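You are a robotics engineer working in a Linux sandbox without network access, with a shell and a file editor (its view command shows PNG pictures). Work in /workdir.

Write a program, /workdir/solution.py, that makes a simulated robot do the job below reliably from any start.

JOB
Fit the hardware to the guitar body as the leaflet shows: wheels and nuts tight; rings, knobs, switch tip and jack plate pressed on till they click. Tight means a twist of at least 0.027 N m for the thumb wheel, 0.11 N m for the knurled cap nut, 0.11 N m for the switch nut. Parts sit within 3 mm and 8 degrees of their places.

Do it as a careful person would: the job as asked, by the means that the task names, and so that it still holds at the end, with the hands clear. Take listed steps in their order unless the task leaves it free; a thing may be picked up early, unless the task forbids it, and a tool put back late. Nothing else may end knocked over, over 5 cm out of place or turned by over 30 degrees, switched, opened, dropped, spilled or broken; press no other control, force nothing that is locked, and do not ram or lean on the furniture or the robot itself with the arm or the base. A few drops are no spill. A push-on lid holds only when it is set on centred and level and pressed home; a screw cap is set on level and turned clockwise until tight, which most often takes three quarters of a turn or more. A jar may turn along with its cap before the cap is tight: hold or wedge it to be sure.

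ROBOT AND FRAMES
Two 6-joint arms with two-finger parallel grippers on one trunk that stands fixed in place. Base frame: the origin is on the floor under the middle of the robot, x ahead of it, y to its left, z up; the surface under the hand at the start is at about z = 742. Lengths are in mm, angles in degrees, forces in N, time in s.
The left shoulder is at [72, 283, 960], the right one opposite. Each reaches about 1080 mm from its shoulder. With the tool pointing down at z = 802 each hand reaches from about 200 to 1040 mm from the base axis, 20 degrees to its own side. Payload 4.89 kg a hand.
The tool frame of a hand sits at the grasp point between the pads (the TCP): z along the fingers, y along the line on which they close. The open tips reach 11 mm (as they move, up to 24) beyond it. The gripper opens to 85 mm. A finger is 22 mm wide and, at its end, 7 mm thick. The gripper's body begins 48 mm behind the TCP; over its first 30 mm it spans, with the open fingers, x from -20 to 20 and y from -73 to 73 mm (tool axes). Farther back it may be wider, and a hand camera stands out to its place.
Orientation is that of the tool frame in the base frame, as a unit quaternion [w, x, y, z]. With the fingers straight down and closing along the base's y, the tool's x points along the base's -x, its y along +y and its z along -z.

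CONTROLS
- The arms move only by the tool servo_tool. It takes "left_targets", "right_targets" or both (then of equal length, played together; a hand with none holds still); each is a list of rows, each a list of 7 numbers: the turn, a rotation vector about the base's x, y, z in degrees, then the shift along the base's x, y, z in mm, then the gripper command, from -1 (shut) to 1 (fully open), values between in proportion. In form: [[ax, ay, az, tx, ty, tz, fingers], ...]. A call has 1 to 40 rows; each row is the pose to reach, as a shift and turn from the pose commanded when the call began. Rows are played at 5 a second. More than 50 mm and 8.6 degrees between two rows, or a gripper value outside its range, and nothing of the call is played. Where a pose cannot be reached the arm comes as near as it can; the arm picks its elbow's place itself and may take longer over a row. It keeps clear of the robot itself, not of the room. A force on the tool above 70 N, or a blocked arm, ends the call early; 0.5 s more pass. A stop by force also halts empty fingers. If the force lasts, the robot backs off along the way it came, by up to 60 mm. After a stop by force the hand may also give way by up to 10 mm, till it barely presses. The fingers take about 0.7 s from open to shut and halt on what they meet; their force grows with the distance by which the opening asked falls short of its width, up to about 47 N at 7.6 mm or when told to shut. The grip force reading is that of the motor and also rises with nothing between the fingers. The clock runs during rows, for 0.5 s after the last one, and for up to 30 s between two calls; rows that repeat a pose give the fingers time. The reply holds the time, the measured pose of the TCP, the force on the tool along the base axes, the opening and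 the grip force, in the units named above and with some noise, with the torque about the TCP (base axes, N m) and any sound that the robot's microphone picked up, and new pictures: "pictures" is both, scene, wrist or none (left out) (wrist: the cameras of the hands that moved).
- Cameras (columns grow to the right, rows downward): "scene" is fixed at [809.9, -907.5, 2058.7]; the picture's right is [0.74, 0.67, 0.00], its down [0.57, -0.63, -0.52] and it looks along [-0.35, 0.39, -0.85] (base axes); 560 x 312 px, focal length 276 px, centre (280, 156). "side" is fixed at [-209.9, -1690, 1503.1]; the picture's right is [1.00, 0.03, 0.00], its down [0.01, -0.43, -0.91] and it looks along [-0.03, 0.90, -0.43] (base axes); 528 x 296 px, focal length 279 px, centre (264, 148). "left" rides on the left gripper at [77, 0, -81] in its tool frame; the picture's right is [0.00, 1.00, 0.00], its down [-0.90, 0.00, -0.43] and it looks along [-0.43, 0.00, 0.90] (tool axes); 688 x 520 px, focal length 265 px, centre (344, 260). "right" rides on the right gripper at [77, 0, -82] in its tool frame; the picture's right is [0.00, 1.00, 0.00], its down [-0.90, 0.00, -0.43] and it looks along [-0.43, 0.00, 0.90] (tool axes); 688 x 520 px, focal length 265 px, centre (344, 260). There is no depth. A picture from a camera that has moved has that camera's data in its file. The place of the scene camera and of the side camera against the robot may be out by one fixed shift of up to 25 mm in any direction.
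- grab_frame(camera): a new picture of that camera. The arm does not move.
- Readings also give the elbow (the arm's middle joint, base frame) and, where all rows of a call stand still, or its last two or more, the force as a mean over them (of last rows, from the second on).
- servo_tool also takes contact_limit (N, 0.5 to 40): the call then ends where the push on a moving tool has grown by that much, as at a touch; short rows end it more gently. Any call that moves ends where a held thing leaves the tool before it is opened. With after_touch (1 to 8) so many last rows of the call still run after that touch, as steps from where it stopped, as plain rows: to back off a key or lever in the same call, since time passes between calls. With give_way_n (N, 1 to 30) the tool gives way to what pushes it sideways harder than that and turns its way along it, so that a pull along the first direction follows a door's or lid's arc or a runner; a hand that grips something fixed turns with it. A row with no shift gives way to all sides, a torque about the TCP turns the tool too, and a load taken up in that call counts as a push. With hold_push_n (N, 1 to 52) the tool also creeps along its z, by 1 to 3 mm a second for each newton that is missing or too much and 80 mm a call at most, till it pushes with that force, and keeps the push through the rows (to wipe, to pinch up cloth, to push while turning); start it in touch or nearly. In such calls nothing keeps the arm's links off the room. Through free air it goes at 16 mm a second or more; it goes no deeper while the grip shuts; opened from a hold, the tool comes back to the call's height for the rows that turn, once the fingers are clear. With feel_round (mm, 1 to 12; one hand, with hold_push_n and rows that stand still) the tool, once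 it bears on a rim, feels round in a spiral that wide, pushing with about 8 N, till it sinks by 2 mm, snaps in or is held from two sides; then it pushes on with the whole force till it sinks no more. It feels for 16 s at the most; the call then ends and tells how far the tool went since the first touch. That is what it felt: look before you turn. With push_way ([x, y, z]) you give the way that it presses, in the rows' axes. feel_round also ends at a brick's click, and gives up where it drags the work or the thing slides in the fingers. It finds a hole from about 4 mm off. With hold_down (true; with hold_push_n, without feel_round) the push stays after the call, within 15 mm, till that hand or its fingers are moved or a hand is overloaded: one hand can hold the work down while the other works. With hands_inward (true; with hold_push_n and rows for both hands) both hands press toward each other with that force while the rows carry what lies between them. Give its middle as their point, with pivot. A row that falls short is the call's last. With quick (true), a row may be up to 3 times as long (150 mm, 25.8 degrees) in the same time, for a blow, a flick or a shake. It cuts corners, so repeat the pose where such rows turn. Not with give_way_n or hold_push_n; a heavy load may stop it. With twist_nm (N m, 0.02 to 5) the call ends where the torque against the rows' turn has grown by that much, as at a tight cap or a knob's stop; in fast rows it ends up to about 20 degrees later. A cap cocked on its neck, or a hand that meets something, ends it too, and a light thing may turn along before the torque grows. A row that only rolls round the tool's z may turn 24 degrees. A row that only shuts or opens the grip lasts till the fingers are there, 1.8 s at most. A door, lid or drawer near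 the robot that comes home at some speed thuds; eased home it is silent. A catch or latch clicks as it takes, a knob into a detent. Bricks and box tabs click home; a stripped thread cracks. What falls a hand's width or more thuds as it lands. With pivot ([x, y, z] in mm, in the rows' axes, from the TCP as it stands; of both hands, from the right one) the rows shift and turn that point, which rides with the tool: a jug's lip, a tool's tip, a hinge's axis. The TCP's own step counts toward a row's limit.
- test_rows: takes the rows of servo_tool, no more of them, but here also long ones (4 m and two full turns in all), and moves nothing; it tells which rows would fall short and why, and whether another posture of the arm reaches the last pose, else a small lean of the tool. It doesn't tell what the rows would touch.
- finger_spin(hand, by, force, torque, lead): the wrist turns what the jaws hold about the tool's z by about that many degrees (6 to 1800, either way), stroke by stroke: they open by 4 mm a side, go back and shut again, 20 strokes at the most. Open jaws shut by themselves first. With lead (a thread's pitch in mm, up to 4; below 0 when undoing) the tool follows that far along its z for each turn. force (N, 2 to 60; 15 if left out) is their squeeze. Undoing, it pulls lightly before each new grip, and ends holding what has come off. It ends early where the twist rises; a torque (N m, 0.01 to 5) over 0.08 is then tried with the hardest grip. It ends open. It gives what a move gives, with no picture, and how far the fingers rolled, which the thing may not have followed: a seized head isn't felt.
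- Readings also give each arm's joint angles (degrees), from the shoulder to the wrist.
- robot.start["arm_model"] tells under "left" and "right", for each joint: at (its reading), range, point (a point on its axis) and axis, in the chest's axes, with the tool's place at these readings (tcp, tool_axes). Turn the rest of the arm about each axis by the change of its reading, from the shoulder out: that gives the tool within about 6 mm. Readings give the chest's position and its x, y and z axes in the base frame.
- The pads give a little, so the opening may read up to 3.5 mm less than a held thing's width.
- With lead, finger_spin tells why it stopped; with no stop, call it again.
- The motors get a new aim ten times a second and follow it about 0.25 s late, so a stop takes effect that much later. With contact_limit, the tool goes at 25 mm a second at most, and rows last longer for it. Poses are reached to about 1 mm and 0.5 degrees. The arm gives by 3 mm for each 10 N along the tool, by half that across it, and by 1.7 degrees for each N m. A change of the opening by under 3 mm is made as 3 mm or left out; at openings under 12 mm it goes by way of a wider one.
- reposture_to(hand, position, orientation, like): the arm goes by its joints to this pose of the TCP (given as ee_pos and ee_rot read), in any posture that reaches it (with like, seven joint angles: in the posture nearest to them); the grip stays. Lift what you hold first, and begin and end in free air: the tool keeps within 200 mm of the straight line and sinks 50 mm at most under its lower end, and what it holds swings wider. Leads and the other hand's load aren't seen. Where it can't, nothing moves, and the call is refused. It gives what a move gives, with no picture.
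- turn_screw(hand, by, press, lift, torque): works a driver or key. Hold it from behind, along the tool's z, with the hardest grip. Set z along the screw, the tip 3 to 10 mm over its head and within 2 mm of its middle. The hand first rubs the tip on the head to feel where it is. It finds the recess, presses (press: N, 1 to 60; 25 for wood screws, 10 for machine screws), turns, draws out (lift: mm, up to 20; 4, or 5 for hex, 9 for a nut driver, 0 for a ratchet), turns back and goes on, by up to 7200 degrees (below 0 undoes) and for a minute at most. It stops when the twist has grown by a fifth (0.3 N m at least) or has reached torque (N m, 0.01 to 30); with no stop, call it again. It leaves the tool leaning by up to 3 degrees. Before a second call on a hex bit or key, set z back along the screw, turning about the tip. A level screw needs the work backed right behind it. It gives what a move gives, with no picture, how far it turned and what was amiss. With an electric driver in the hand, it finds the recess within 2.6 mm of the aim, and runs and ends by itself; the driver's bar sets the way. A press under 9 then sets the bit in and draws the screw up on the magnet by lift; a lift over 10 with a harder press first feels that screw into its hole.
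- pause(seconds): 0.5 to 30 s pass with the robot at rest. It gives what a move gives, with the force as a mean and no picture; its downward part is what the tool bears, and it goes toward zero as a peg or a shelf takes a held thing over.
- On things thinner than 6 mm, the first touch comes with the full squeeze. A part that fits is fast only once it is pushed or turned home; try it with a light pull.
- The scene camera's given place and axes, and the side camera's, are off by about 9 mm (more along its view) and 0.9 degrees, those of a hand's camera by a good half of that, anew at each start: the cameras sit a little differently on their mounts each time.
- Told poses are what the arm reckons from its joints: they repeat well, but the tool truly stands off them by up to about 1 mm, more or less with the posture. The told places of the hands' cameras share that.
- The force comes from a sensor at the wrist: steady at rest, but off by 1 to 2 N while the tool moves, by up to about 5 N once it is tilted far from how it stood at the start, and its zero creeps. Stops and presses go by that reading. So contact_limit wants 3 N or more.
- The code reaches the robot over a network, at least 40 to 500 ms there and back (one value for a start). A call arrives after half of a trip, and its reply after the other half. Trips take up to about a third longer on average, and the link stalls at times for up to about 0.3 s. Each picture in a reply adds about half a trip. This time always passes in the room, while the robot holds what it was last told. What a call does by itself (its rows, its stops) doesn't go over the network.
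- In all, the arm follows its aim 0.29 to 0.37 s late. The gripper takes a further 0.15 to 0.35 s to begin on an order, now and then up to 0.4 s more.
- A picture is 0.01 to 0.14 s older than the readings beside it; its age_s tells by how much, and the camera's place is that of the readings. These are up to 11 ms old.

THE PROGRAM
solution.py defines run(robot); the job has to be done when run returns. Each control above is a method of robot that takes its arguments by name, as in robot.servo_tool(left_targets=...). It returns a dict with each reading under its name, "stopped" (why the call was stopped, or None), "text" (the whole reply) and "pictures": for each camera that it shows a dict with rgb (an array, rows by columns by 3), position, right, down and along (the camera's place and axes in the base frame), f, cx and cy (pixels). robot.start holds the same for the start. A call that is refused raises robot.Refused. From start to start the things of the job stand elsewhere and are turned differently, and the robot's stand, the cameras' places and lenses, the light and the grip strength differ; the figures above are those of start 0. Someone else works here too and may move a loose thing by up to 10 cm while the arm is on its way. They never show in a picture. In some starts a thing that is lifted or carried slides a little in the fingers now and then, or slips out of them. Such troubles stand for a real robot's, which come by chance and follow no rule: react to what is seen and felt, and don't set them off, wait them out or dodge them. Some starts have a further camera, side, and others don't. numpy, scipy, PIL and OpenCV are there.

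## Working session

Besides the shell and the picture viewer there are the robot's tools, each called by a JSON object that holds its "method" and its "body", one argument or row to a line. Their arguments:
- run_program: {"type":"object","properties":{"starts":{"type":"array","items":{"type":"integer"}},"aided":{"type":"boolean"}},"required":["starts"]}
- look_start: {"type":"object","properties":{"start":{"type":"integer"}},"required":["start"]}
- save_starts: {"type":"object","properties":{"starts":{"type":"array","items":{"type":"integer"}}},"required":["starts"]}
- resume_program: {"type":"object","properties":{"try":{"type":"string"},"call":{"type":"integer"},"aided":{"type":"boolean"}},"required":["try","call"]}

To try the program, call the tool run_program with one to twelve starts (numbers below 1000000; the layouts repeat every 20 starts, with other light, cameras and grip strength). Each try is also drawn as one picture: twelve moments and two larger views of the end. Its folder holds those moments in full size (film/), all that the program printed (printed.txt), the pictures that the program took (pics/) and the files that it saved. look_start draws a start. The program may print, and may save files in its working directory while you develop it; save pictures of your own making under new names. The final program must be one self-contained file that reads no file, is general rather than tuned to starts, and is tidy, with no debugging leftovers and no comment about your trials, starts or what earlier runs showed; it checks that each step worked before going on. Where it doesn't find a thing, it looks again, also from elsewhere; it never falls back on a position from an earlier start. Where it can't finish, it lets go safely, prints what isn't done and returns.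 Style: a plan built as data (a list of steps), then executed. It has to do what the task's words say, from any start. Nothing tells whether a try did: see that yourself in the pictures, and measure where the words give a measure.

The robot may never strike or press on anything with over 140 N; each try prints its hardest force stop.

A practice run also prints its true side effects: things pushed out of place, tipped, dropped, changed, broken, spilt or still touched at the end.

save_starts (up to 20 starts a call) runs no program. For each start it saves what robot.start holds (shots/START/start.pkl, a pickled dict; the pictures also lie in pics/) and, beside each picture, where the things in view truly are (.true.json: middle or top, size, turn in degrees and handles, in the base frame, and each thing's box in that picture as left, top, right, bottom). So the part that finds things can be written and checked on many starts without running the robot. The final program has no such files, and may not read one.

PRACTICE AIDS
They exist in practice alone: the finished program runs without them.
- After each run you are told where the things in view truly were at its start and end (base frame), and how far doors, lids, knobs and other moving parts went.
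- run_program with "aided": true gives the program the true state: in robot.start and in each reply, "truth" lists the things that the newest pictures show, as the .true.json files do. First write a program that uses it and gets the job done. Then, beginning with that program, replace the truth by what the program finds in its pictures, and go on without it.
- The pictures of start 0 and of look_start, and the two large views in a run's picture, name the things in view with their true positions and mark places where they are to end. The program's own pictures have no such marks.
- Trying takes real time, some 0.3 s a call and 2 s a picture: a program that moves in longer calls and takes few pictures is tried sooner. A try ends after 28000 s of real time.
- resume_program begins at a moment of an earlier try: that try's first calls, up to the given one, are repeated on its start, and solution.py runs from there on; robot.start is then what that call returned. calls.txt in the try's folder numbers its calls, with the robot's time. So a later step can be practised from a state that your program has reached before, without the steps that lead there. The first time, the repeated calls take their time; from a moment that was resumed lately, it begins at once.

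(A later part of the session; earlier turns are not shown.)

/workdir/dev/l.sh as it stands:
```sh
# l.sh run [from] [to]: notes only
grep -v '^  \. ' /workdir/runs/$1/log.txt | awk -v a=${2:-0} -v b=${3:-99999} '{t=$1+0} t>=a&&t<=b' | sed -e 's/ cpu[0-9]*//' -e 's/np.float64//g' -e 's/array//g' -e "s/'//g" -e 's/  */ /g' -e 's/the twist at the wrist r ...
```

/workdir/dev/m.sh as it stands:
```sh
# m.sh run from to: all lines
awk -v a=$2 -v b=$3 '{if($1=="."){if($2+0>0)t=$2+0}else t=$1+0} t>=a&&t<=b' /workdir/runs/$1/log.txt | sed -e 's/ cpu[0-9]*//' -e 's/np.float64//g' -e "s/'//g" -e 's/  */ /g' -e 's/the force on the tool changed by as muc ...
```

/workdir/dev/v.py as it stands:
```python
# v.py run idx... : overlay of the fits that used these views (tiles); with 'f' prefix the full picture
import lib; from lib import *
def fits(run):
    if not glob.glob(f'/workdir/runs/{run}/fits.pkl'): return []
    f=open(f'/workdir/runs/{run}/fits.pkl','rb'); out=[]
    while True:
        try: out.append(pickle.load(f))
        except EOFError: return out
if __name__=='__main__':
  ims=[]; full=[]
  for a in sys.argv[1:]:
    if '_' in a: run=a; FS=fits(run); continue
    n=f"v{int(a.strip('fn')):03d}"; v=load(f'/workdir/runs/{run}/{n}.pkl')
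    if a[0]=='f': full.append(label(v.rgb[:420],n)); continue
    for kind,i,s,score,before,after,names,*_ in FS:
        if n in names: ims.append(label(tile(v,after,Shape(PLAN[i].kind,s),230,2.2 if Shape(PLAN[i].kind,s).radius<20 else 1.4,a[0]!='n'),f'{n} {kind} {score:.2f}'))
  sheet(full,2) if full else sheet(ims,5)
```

```bash
cd /workdir && sh dev/m.sh 022_start804 700 900 175 | grep -v " v0"; echo; sh dev/m.sh 022_start812 2290 2330 175 | grep -v " v1"; echo; sh dev/l.sh 022_start819 800 1100 150 | grep -E "spin|STEP|down|felt|push"
```

```text
 . 756.7 r [680.6 18.3 829.2] [0.1 0.2 -70. ] F [0.5 0.1 -0.7] M [0.01 0.05 0.02] w 23.9 0.1 fingers rolled: 504.0 strokes: 8
757s spin 504.0 False 9.006 [0.51 0.37 -0.45] None 
 . 761.8 r [681.1 19. 829. ] [0. 0.3 87.1] F [0.2 0. -1.3] M [-0.01 0.01 0.02] w 23.9 0.0 
 . 807.0 r [681.1 18.8 829.2] [-0.1 -0.1 13.4] F [0.4 0.3 -0.5] M [-0.03 0.03 0.01] w 22.9 0.0 fingers rolled: 600.0 strokes: 5
807s spin 600.0 False 8.006 [-0.02 -0.1 -0.45] None 
 . 810.2 r [680.7 18.5 828.9] [0.1 0. 86.8] F [0.1 1.2 1.8] M [-0.09 0.08 0.02] w 22.9 0.7 
 . 816.6 r [679. 18.3 829.1] [-0.2 0.1 -6.8] F [-2.2 0.2 0.1] M [-0.19 0.13 0.05] w 14.3 46.8 stopped: the force on the tool passed its limit at 70 N (the readings are from af
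817s spin 80.0 False -0.594 [0.6 1.97 -0.35] the force on the tool passed its limit at 70 N (the readings are from after the stop); the commanded pose is now the measured one 
 . 818.5 r [679.9 18.5 829.4] [-0.2 0. -6.5] F [0.5 0.5 -0.8] M [-0.06 0.04 0.03] w 22.9 0.1 
818s TROUBLE the cap nut did not come tight
 . 820.3 r [679.8 18.6 854.1] [-0.2 0. -6.5] F [0.5 0.2 -1. ] M [-0.02 0.04 0.02] w 22.9 0.1 
820s STEP cap nut
 . 825.1 r [450. -560.1 1046.7] [0.3 -0.2 0. ] F [0.6 0.2 -1.1] M [-0.03 0.06 0.05] w 22.9 0.0 
 . 830.0 l [681.1 18.4 864.7] [0. 0.2 22.6] F [-0.4 -0.3 0.5] M [0.07 -0.05 0. ] w 85.3 0.0 
 . 834.2 l [680.9 18.6 865.1] [0.2 0. -67.4] F [-0.3 0.2 0.3] M [-0.02 -0.04 0. ] w 85.3 0.0 
 . 839.4 l [680.6 18.6 857.2] [0. 0.1 56.7] F [-0.6 -0.6 0.2] M [0.13 -0.07 0.02] w 85.3 0.0 
839s body [-1.26 -0.41 -0.06 0.02 0.01 0.24] 0.73
 . 842.2 l [680.6 18.6 857.3] [0. 0.1 56.6] F [-0.5 -0.5 0.1] M [0.11 -0.06 0.03] w 22.9 0.1 
 . 845.7 l [679.4 18.4 828.7] [0. 0.1 57.1] F [-0.7 -0.6 0.1] M [0.13 -0.08 0.01] w 22.9 0.0 

2290s body [-0. 0.01 0.34 0. 0. 0.03] 0.46
2290s body [-1.96 -0.06 0.13 -0.03 -0.03 0.6 ] 0.194
2290s hold black knob [v169] 0.47 d [0.96 0.07 -0.76] lean 0.4 [-0.89 0.76 -0.59] 0.6
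 . 2291.8 r [583.5 37.9 828.9] [0.2 0.2 4.2] F [-0.3 0.8 0.6] M [-0.09 -0.01 0.02] w 21.2 51.1 
2292s over [-0.02 -0.15 0.18]
 . 2294.6 r [584.1 37.9 817. ] [0.2 0.2 4.2] F [0.4 0.9 1.2] M [-0.11 0.05 0.03] w 21.2 51.1 stopped in row 10 (right hand): TOUCH
2295s down 4.709 14.1 5 2
 . 2296.9 r [584.2 38.2 816.9] [0.2 0. 4.2] F [-0.3 -1.5 13.2] M [-0.16 0.06 0.03] w 21.2 50.1 
2297s press 12 4.605 
 . 2299.2 r [584.3 38.2 816.8] [0.2 0. 4.2] F [-1.6 -2.1 17.1] M [-0.23 0.05 0.02] w 21.2 50.7 
2299s press 18 4.502 
 . 2301.5 r [584.4 38.2 816.7] [0.2 -0.1 4.2] F [-3. -3.6 23.9] M [-0.19 0.12 0.03] w 21.2 50.7 
2302s press 24 4.4 
 . 2302.6 r [584.3 38.2 816.9] [0.2 0. 4.2] F [0.6 -1.1 9.1] M [-0.12 0.05 0.02] w 21.2 51.1 
 . 2303.7 r [584.1 38.1 817. ] [0.2 0.1 4.2] F [2.7 -0.1 3.1] M [-0.09 0.02 0.03] w 21.2 51.4 
 . 2305.4 r [582.8 38.2 816. ] [0.2 0.1 4.2] F [0.6 0.1 1.1] M [-0.01 0.11 0.02] w 28.1 0.1 
 . 2307.0 r [583.7 38.2 841.3] [0.2 0. 4.2] F [0. 0.3 -0.1] M [-0.04 0.02 -0.01] w 28.4 0.1 
 . 2308.3 r [582.8 38.2 841.2] [-0.5 0.2 2.1] F [0.7 0.8 0.2] M [-0.11 0.11 -0.01] w 28.1 0.0 
2308s body [-0.17 0.22 -0.13 0.02 -0.01 0.07] 0.531
 . 2310.4 r [582.8 38.2 841.2] [-0.5 0.2 2.1] F [0.2 0.9 0.3] M [-0.13 0.04 -0.01] w 13.1 0.0 
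 . 2313.2 r [582.8 38.1 829.8] [-0.3 0.1 2.1] F [-0.2 0.5 1. ] M [-0.06 -0.02 0.01] w 13.1 0.0 stopped in row 11 (right hand): TOUCH
 . 2315.5 r [583.1 38.1 829.3] [-0.2 -0.2 2.1] F [-3.3 -2. 13.3] M [-0.1 0.06 0.01] w 13.1 0.7 
2316s press top 12 [-0.16 -0.06 -2.73] 
 . 2317.8 r [583.1 38.2 828.8] [0. -0.3 2.1] F [-4.5 -1.4 21.6] M [-0.06 0.13 0.02] w 13.7 1.2 
2318s press top 22 [-0.16 0.04 -2.23] 
 . 2319.4 r [583.9 37.7 829.2] [-0.1 -0.3 2.1] F [-0.1 0.5 0.7] M [-0.07 0.02 0.01] w 12.8 1.8 heard: snap stopped in row 6 (right hand): the force on the tool passed its limi
2319s press top 32 [-0.94 -0.49 -2.63] snap
 . 2321.0 r [584. 37.6 828.8] [-0.1 -0.3 2.1] F [-0.3 0.3 0.2] M [-0.04 -0.03 0.01] w 17.3 0.1 
 . 2322.5 r [583.7 37.4 853.4] [-0.1 -0.2 2.1] F [-0.1 0. -0.5] M [0.01 0. 0. ] w 17.3 0.1 
 . 2326.0 r [584. 38.2 857.5] [0.3 -0.3 91.9] F [0.1 0.4 -0.6] M [-0.05 0.03 0. ] w 85.1 0.1 
 . 2329.7 r [584. 38.1 857.4] [0.1 -0.2 1.9] F [-0.2 0.5 -0.1] M [-0.07 0. 0.01] w 85.1 0.0 
2330s body [0.46 -0.36 -0.24 0.05 0. -0.08] 0.553
2330s misfit black knob True 0.127 0.663 0.092
2330s STEP black knob

838s spin 600.0 False 7.89 [-0.16 0.04 -0.04] None 
896s spin 600.0 False 9.19 [0.01 0.14 0.16] None 
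913s spin 22.0 True 8.59 [-0.42 -0.12 0.16] TW 
927s spin 1.0 True 7.89 [-0.48 0.19 0.26] TW 
936s STEP cap nut
968s down 17.823 18 17.5 9.1
1043s spin 562.0 True 9.19 [-0.59 0.08 0.44] TW 
1060s spin 150.0 False 9.19 [-0.46 0.04 0.34] None 
```

```bash
cd /workdir && sh dev/l.sh 022_start816 1255 2720 190 | grep -vE "others|body|over" | awk '!/examine/ || $0 ~ /\] 0\.[2-9]/' | cut -c1-150 | grep -v leads | head -50; sh dev/l.sh 022_start816 1255 1330 230 | grep -E "leads|examine|others"
```

```text
1260s inspect wide ring [v101, v102] 0.80 d [-0.27 0.27 -0.06] lean 0.0
1268s took wide ring 48.4 48.559 1.472 True [-0.07 0.36 0.36] bite 3.593 lean 0 off 0
1275s TROUBLE the wide ring slipped out of the hand
1275s STEP wide ring
1281s inspect wide ring [v103, v104] 0.20 d [ 0.41 -0.6 -2.29] lean 0.0
1281s inspect wide ring [v103, v104] 0.10 d [0.74 0.3 1.47] lean 0.0
1281s inspect wide ring [v103, v104] 0.10 d [0.78 0.71 2.18] lean 0.0
1538s TROUBLE the wide ring was not found
1538s STEP wide ring
1554s inspect wide ring [v157, v158] 0.19 d [ 0.35 -0.51 -2.18] lean 0.0
1554s inspect wide ring [v157, v158] 0.10 d [0.66 0.25 1.31] lean 0.0
1554s inspect wide ring [v157, v158] 0.11 d [0.63 0.65 2.56] lean 0.0
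1832s TROUBLE the wide ring was not found
1832s STEP wide ring
1845s inspect wide ring [v214, v215] 0.18 d [ 0.1 -0.62 -2.02] lean 0.0
1845s inspect wide ring [v214, v215] 0.06 d [0.58 0.21 1.46] lean 0.0
1845s inspect wide ring [v214, v215] 0.08 d [0.66 1.17 1.33] lean 0.0
2136s TROUBLE the wide ring was not found
2136s STEP wide ring
2154s inspect wide ring [v274, v275] 0.18 d [ 0.01 -0.68 -2.16] lean 0.0
2154s inspect wide ring [v274, v275] 0.08 d [0.5 0.19 1.36] lean 0.0
2154s inspect wide ring [v274, v275] 0.08 d [0.62 0.98 1.33] lean 0.0
2429s TROUBLE the wide ring was not found
2429s STEP wide ring
2446s inspect wide ring [v331, v332] 0.21 d [ 0.35 -0.62 -2.26] lean 0.0
2446s inspect wide ring [v331, v332] 0.09 d [0.7 0.21 1.37] lean 0.0
2446s inspect wide ring [v331, v332] 0.10 d [0.75 0.78 2.16] lean 0.0
2615s examine wide ring [v362, v363, v364] 0.37 d [0. 0. 0.] lean 9.6
2648s inspect wide ring [v368, v369] 0.75 d [ 0.12 -0.08 0.05] lean 9.9
2657s took wide ring 48.4 48.559 0.41 True [-0.46 0.22 0.2 ] bite 3.593 lean 10 off 0
2661s hold wide ring [v370] 0.58 d [ 0.29 0.03 -1.11] lean 0.3 [-0.28 1.11 -0.3 ] 0.9
2665s down 3.409 10 2 3.252
2678s press top 12 [-0.19 -0.32 -1.79] 
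2681s press top 22 [-0.28 -0.43 -1.49] 
2685s press top 32 [-0.17 -0.52 0.31] snap
2699s inspect wide ring [v372, v373] 0.59 d [-0.06 0.01 -0.94] lean 0.0
2699s misfit wide ring True 0.062 0.034 0.762
2699s inspect bridge [v372, v373] 0.70 d [ 0.02 0.55 -0.45] lean 0.0
2699s misfit bridge True 0.549 0.522 0.159
2699s inspect silver pickup [v372, v373] 0.58 d [ 0.25 -0.59 -0.17] lean 0.0
2699s misfit silver pickup True 0.642 0.805 0.158
2699s inspect black pickup [v372, v373] 0.66 d [ 0.05 -0.5 -0.91] lean 0.0
2699s misfit black pickup True 0.505 0.064 0.158
2699s STEP narrow ring
2707s inspect narrow ring [v374, v375] 0.80 d [-0.09 0.37 -0.05] lean 0.0
2714s took narrow ring 29.2 29.135 1.475 True [ 0.23 0.21 -0.04] bite 3.593 lean 0 off 0
1295s leads [((0.26), wide ring, ([ 43., -91., 62.])), ((0.26), wide ring, ([ 50., -90., 66.]))]
1316s examine wide ring [v108, v109, v110] 0.04 d [0. 0. 0.] lean 0.0
1316s others [((0.03), wide ring, 8), ((0.03), wide ring, 0), ((0.04), wide ring, 0), ((0.0), wide ring, 0)]
```

```bash
cd /workdir; ls; wc -l src/*
```

```text
__pycache__
dev
pics
runs
shots
solution.py
src
start0
  206 src/10_geometry.py
  128 src/20_catalogue.py
  157 src/30_arm.py
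  163 src/40_view.py
   41 src/45_calibrate.py
  166 src/50_search.py
   56 src/55_relief.py
  159 src/60_bench.py
  180 src/65_locate.py
  218 src/70_grasp.py
  301 src/80_fit.py
   59 src/90_plan.py
 1834 total
```

```bash
cd /workdir; cat src/65_locate.py
```

```text
# ---------------------------------------------------------------- looking for the body and the parts

BODY_STANCES = [(90, -135), (70, -45), (90, 0, 28), (90, 0, -28), (90, 45), (70, 135)]

# Where on the board the hand goes to look a zone over, and its roll there.
SIDE_ZONE = [(-110, 270, 0), (-110, 410, 0), (60, 340, 0), (210, 410, 0), (210, 310, -60)]
MIDDLE_ZONE = [(-150, 0, 0), (-130, 150, -45), (0, 200, -90), (110, 180, -120), (90, 30, -150)]
ZONES = [np.multiply(zone, (1, side, side)) for zone in (SIDE_ZONE, MIDDLE_ZONE) for side in (1, -1)]

SURE, LIKELY, FAINT = 0.42, 0.34, 0.25


def find_body(bench):
    """Finds the guitar body, and on it corrects the places of the hands' cameras."""
    arms = {arm.side: arm for arm in bench.arms}
    views = [View(picture, arms.get(name)) for name, picture in bench.robot.start['pictures'].items() if name != 'side']
    for _ in range(3):
        bench.set_body(spot_body(views, (400, 0, 797), 1000, 7, range(0, 360, 5), [USUAL_SCALE])[1], USUAL_SCALE)
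        views = []
        for arm in bench.arms:
            overview = bench.views(arm, apply(bench.body, (30, 0, 0)), [(190, 0)])
            if overview and not views:
                overview[0].remount(arm.mount, 30)
                bench.set_body(spot_body_again(bench, overview, np.arange(0.86, 1.1, 0.03)), USUAL_SCALE)
            if overview:
                views += overview + bench.views(arm, apply(bench.body, (-30, 40, 0)), BODY_STANCES)
        if views:
            body, scale, mounts, support = calibrate(views, bench.body)
            if support > 0.35:
                bench.set_body(body, scale)
                for side, mount in mounts.items():
                    arms[side].mount = mount
                    bench.workers.append(arms[side])
                return
        views = views[:1] + [View(bench.robot.grab_frame(camera='scene')['pictures']['scene'])]
    raise Trouble('the guitar body was not found')


def spot_body_again(bench, views, scales):
    return spot_body(views, bench.body[:3, 3], 260, 3, heading(bench.body) + np.arange(-12, 13, 1.5), scales)[1]


def follow_body(bench, views):
    """Corrects the body's pose, since it slides easily, and with it those of the parts on it."""
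    def refit(guess, relief):
        values, supports = align(BodyModel(bench.scale), views, lambda values, _: nudged(guess, values[:3], values[3:]),
                                 (3, 3, 0.3, 0.05, 0.05, 2), (6, 5, 4, 3, 2, 1.5, 1, 0.8), relief=relief)
        note('body', values, np.concatenate(supports).mean())  # dev
        return np.concatenate(supports).mean(), nudged(guess, values[:3], values[3:])

    fits = [refit(bench.body, bench.relief())]
    if fits[0][0] < 0.5:
        fits.append(refit(spot_body_again(bench, views, [bench.scale]), None))
    support, body = max(fits, key=lambda fit: fit[0])
    if support < 0.3:
        raise Trouble('the guitar body is not where it was')
    bench.body = body
    for part in bench.parts:
        if part.fitted:
            part.put(bench.place(part.step, part.step.seat))


def follow_board(bench, views):
    """Corrects the board's pose, and with it those of the parts on their racks."""
    def placing(values, _=None):
        return nudged(bench.board, values * (1, 1, 0), values * Z)

    racked = [part for part in bench.parts if bench.is_racked(part)]
    values, _ = align(Solid([BOARD], bench.scale, 4), views, placing, (2, 2, 0.3), (4, 3, 2, 1.5, 1),
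                      relief=bench.relief())
    bench.board = placing(values)
    for part in racked:
        part.put(pose(part.pose[:3, :3], bench.home(part.step)[:3, 3]))


def close_views(bench, arm, point, roll):
    return bench.views(arm, point, [(60, roll - np.copysign(90, roll)), (60, roll)])


def confirm(bench, part, views, good=FAINT):
    """Corrects the part's pose by close views of it, or forgets the pose if they show that it isn't there."""
    relief, shape = bench.relief(part), part.shape
    frame = shape.polish(views, relief, part.pose)
    score = shape.score(views, relief, frame) - 0.02 * max(length((frame - part.pose)[:3, 3]) - 3, 0)
    note('inspect', part, score, part.pose, frame, views)  # dev
    part.pose = None
    if score > good:
        part.put(frame)
    return score > good


def look_below(bench, part):
    """Looks whether the part has come down on its rack or on its place, if it was last seen right above that.

    A faint sign of a nut will do, as the fingers then feel whether it is there.
    """
    step, last_seen, views = part.step, part.last_seen, []
    good = (FAINT if step.finish == 'screw' else SURE) + part.doubt(last_seen)
    for frame in [bench.home(step)] + [bench.place(step, height) for height in (step.meets, step.rests, step.seat)]:
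        if length((frame[:3, 3] - last_seen)[:2]) < 12:
            views = views or close_views(bench, bench.nearest_worker(last_seen), frame[:3, 3], 45)
            part.put(frame)
            if confirm(bench, part, views, good):
                return
    part.last_seen = last_seen


def hunt(bench, part, nearby=True):
    """Looks for a part, first round where it was last seen and then all over the bench."""
    x, y, _ = apply(inverse(bench.board), part.last_seen) / bench.scale
    zones = [(zone, SURE) for zone in sorted(ZONES, key=lambda zone: length(zone[:, :2].mean(0) - (x, y)))]
    if nearby:
        zones.insert(0, (np.array([(x, y, roll) for roll in (-110, 0, 110)]), LIKELY))
        look_below(bench, part)
    for leniency, (zone, good) in itertools.product((0, SURE - LIKELY), zones):
        if part.pose is None:
            comb(bench, zone, good - leniency)
    if part.pose is None:
        raise Trouble(f'the {part.name} was not found')


def comb(bench, zone, good):
    """Looks a zone over for all missing parts, and examines what may be one."""
    def accept(least):
        for score, found, frame in sorted(finds, key=lambda find: -find[0]):
            if score > least and found.pose is None:
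                found.put(frame)

    def is_new(point):
        known = barren + [other.last_seen for other in bench.parts if other.pose is not None]
        return length(np.array(known) - point).min() > 12

    views, stations = [], apply(bench.board, zone * (1, 1, 0))
    for station, roll in zip(stations, zone[:, 2]):
        views += bench.views(bench.nearest_worker(station), station, [(140, roll)])
    leads, barren, finds = find_leads(bench, views, stations), [], []
    del views
    for _, part, point in leads:
        while part.pose is None and is_new(point):
            finds.append(examine(bench, point))
            accept(SURE)
            if finds[-1][0] <= SURE:
                barren.append(point)
    accept(good)


def find_leads(bench, views, stations):
    """Where round the stations the views hint at a missing part, the strongest hint first."""
    relief = bench.relief()
    spots = apply(bench.board, grid(*(np.arange(*TABLE.bounds[:, k], 4) for k in (0, 1)), 0).reshape(-1, 3))
    spots = spots[(length(spots[:, None] - stations).min(1) < 150) & (relief.height(spots) < relief.above_parts)]
    spots[:, 2] = relief.ground(spots) + 8
    activity, seen = 0, 0.3
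    for view in views:
        view.overlook(bench.landmarks())
        pixels = view.project(spots)
        shown = sample(view.free, pixels) & ~relief.hides(spots, view.eye)
        activity += shown * sample(cv2.GaussianBlur(length(view.ridges) ** 2 * view.open, (0, 0), 10), pixels)
        seen += shown
    spots = spots[activity / seen >= np.percentile(activity / seen, 60)]
    leads = [(score, part, apply(frame, part.shape.middle)) for part in bench.parts if part.pose is None
             for score, frame in part.shape.search(views, relief, spots)[:4] if score > FAINT]
    note('leads', [(round(s, 2), p.name, apply(inverse(bench.board), q).round()) for s, p, q in leads])  # dev
    return sorted(leads, key=lambda lead: -lead[0])


def examine(bench, point):
    """Looks closely at the point: how likely a missing part lies there, which one, and how."""
    views = bench.views(bench.nearest_worker(point), point, [(65, -110), (65, 0), (65, 110)])
    relief = bench.relief()
    for view in views:
        view.overlook(bench.landmarks())
    finds = [(score - part.doubt(point), part, frame) for part in bench.parts if part.pose is None
             for score, frame in part.shape.readings(views, relief, point)]
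    score, part, frame = max(finds, key=lambda find: find[0])  # dev
    note('examine', part, score, frame, frame, views)  # dev
    note('  others', [(round(s, 2), p.name, round(lean(f))) for s, p, f in finds])  # dev
    return max(finds, key=lambda find: find[0])
```

```bash
cd /workdir; cat src/60_bench.py; cd dev; python3 v.py 022_start816 362 363 368
```

```text
# ---------------------------------------------------------------- the bench

class Part:
    """A part of the plan: its pose if that is known, where it was last seen, the grasps tried, and if it is fitted."""

    def __init__(self, step, shape, home):
        self.step, self.shape, self.name = step, shape, step.kind.name
        self.put(home, bool(step.kind.rack))
        self.fitted, self.attempts, self.tried, self.missed = False, 0, [], []

    def put(self, frame, is_sure=True):
        self.pose, self.last_seen = frame if is_sure else None, apply(frame, self.shape.middle)

    def lose(self):
        """Forgets the pose, since the part was not to be had there."""
        self.pose = None
        self.missed.append(self.last_seen)

    def doubt(self, point):
        return 0.07 * sum(length(point - miss) < 15 for miss in self.missed)


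class Bench:
    """What is known of the bench, and the hands' ways over it."""

    def __init__(self, robot):
        self.robot = robot
        self.arms = [Arm(robot, side) for side in ('right', 'left')]
        self.workers, self.parts = [], []
        self.scale, self.body, self.board = USUAL_SCALE, None, None

    def set_body(self, body, scale):
        """Takes the body, as it lies at the start, for the measure of the whole bench."""
        self.body, self.scale = body, scale
        self.board = shift(*body[:3, 3]) @ turn(Z * heading(body)) @ shift(-0.4, 4 * scale, -BODY_THICKNESS * scale)

    def home(self, step):
        """The pose of the step's part where it is kept."""
        return self.board @ shift(*self.scale * np.array([*step.home, -min([0] + [p.low for p in step.kind.rack])]))

    def is_racked(self, part):
        is_known = bool(part.step.kind.rack) and part.pose is not None
        return is_known and length((part.pose - self.home(part.step))[:3, 3]) < 5

    def place(self, step, height):
        """The pose of the step's part over its place on the body, with its foot at that height."""
        return self.body @ shift(*self.scale * np.array([*step.place, height])) @ turn(90 * Z)

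    def misfit(self, part):
        """How far the part is beside its place and above its seat, and by how much it is turned from it."""
        local = inverse(self.place(part.step, part.step.seat)) @ part.pose
        period = 360 / (part.step.kind.turns or 360)
        turned = abs((heading(local) + period / 2) % period - period / 2)
        return length(local[:2, 3]), local[2, 3], max(lean(local), turned)

    def things(self, without=None):
        """The corners of the pins, racks and known parts, leaving out one part and whatever it is threaded on."""
        solids = [(self.body @ scaling(self.scale), pin) for pin in BODY_PINS]
        for part in self.parts:
            solids.append((self.home(part.step) @ scaling(self.scale), part.step.kind.rack))
            if part.pose is not None and part is not without:
                solids.append((part.pose, part.shape.filled))
        things = [apply(frame, prism.corners()) for frame, prisms in solids for prism in prisms]
        return [thing for thing in things if not without or length((thing.mean(0) - without.last_seen)[:2]) > 3]

    def furniture(self, prisms):
        table = self.board @ shift(z=BOARD.low * self.scale)
        return [apply(table, prism.corners()) for prism in prisms]

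    def landmarks(self):
        """The corners of all that a search might mistake for a part."""
        *loops, jack_hole = (apply(self.body, self.scale * loop) for loop in body_loops())
        edges = [loop[k:k + 5] for loop in loops for k in range(0, len(loop), 4)]
        return self.things() + self.furniture(EASEL) + edges + [jack_hole]

    def relief(self, without=None):
        return Relief(self.board, self.body, self.scale, self.things(without) + self.furniture(EASEL + NEIGHBOURS))

    def pitfalls(self, points):
        """How many of the points lie where a part that slipped would be hard to get back."""
        on_body, on_table = (apply(inverse(frame), points) * (1, 1, 0) - Z for frame in (self.body, self.board))
        filled = [part.step.place for part in self.parts if part.fitted]
        risks = [cavity.distance(on_body / self.scale) < 22 for cavity in CAVITIES if cavity[5:7] not in filled]
        risks += [np.abs(on_table[:, 1]) > TABLE.half_y - 45, on_table[:, 0] < TABLE.x - TABLE.half_x + 70,
                  (on_table[:, 0] > 115) & (np.abs(on_table[:, 1]) < 230)]
        return np.any(risks, axis=0).sum()

    def route(self, arm, goal, margin):
        """Poses that lead the hand to the goal, over or round whatever stands on the way."""
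        relief = self.relief()
        start, end = arm.aim[:3, 3], goal[:3, 3]
        load = apply(arm.hold, arm.part.shape.points) if arm.part else np.empty((0, 3))
        width = max(arm.width, arm.fingers)
        best = (np.inf, None)
        for berth, bulge in itertools.product((20, 8), (0, 50, -50, 100, -100, 160, -160, 240, -240)):
            distance, risk = np.hypot(length(end - start), 2.2 * bulge), 10 * (20 - berth)
            if distance + risk > best[0]:
                continue
            turns = arm.turning(arm.aim, goal, int(distance / (1.5 * margin + 6)) + 1)
            share = np.linspace(0, 1, len(turns))[:, None]
            line = start + share * (end - start) + bulge * np.sin(np.pi * share) * unit(np.cross(Z, end - start))
            path = [pose(frame[:3, :3], point) for frame, point in zip(turns, line)]
            rise = [margin - relief.room(np.vstack([arm.body_points(tool, width), apply(tool, load)]), margin, berth)
                    for tool in path]
            apart = np.abs(np.subtract.outer(*[np.arange(len(path))] * 2))
            rise = np.max(np.maximum(rise - 25 * np.maximum(apart - 1, 0), 0), axis=1)
            path = [nudged(tool, Z * up) for tool, up in zip(path, rise)]
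            slack = min(map(arm.slack, path))
            cost = length(np.diff([start, *(tool[:3, 3] for tool in path), end], axis=0)).sum()
            cost += risk + 5 * max(25 - slack, 0) + (50 * self.pitfalls(line) if arm.part else 0)
            if cost < best[0] and slack > min(arm.slack(arm.aim), 0) - 5:
                best = cost, path[:1] * (2 if rise[0] else 0) + path[1:] + (path[-1:] + [goal]) * bool(rise[-1])
        if best[1] is None:
            raise Trouble(f'the {arm.side} hand has no way there')
        return best[1]

    def travel(self, arm, goal, margin=20):
        for other in self.arms:
            if other is not arm:
                self.park(other)
        if arm.follow(self.route(arm, goal, margin), 20 if arm.part else 40, rest=2):
            raise Trouble(f'the {arm.side} hand was stopped on its way: {arm.stopped}')

    def park(self, arm):
        """Takes the hand out of the way, high on its own side."""
        goal = pose(FINGERS_DOWN[:3, :3], (450, np.copysign(560, arm.base[1]), self.board[2, 3] + 300))
        if length((goal - arm.aim)[:3, 3]) > 40:
            arm.follow(self.route(arm, goal, 20))

    def vantage(self, arm, point, height, roll, tilt=0, leeway=150):
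        """A free pose of the hand about that high over the point, or None."""
        relief = self.relief()
        span = np.arange(-leeway, leeway + 1, 25)
        offsets = np.reshape([grid(span, span, rise) for rise in (0, 30, 60)], (-1, 3))
        for offset in sorted(offsets[length(offsets) <= leeway], key=length):
            tool = shift(*(point + offset + Z * height)) @ FINGERS_DOWN
            tool = tool @ turn(Z * (roll - arm.posture(tool)[1])) @ shift(z=height) @ turn(X * tilt) @ shift(z=-height)
            if arm.slack(tool) > 10 and relief.room(arm.body_points(tool, OPEN), 20, 20) > 20:
                return tool
        return None

    def views(self, arm, point, stances):
        """Pictures of the point from those stances, each a height, a roll and perhaps a tilt, that the arm reaches."""
        views = []
        for stance in stances:
            tool = self.vantage(arm, point, *stance)
            if tool is not None:
                arm.fingers = OPEN
                self.travel(arm, tool)
                views.append(arm.look())
        return views

    def has_clicked(self):
        return any('snap' in arm.heard for arm in self.arms)

    def nearest_worker(self, point):
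        return min(self.workers, key=lambda arm: length(point - arm.base))
```

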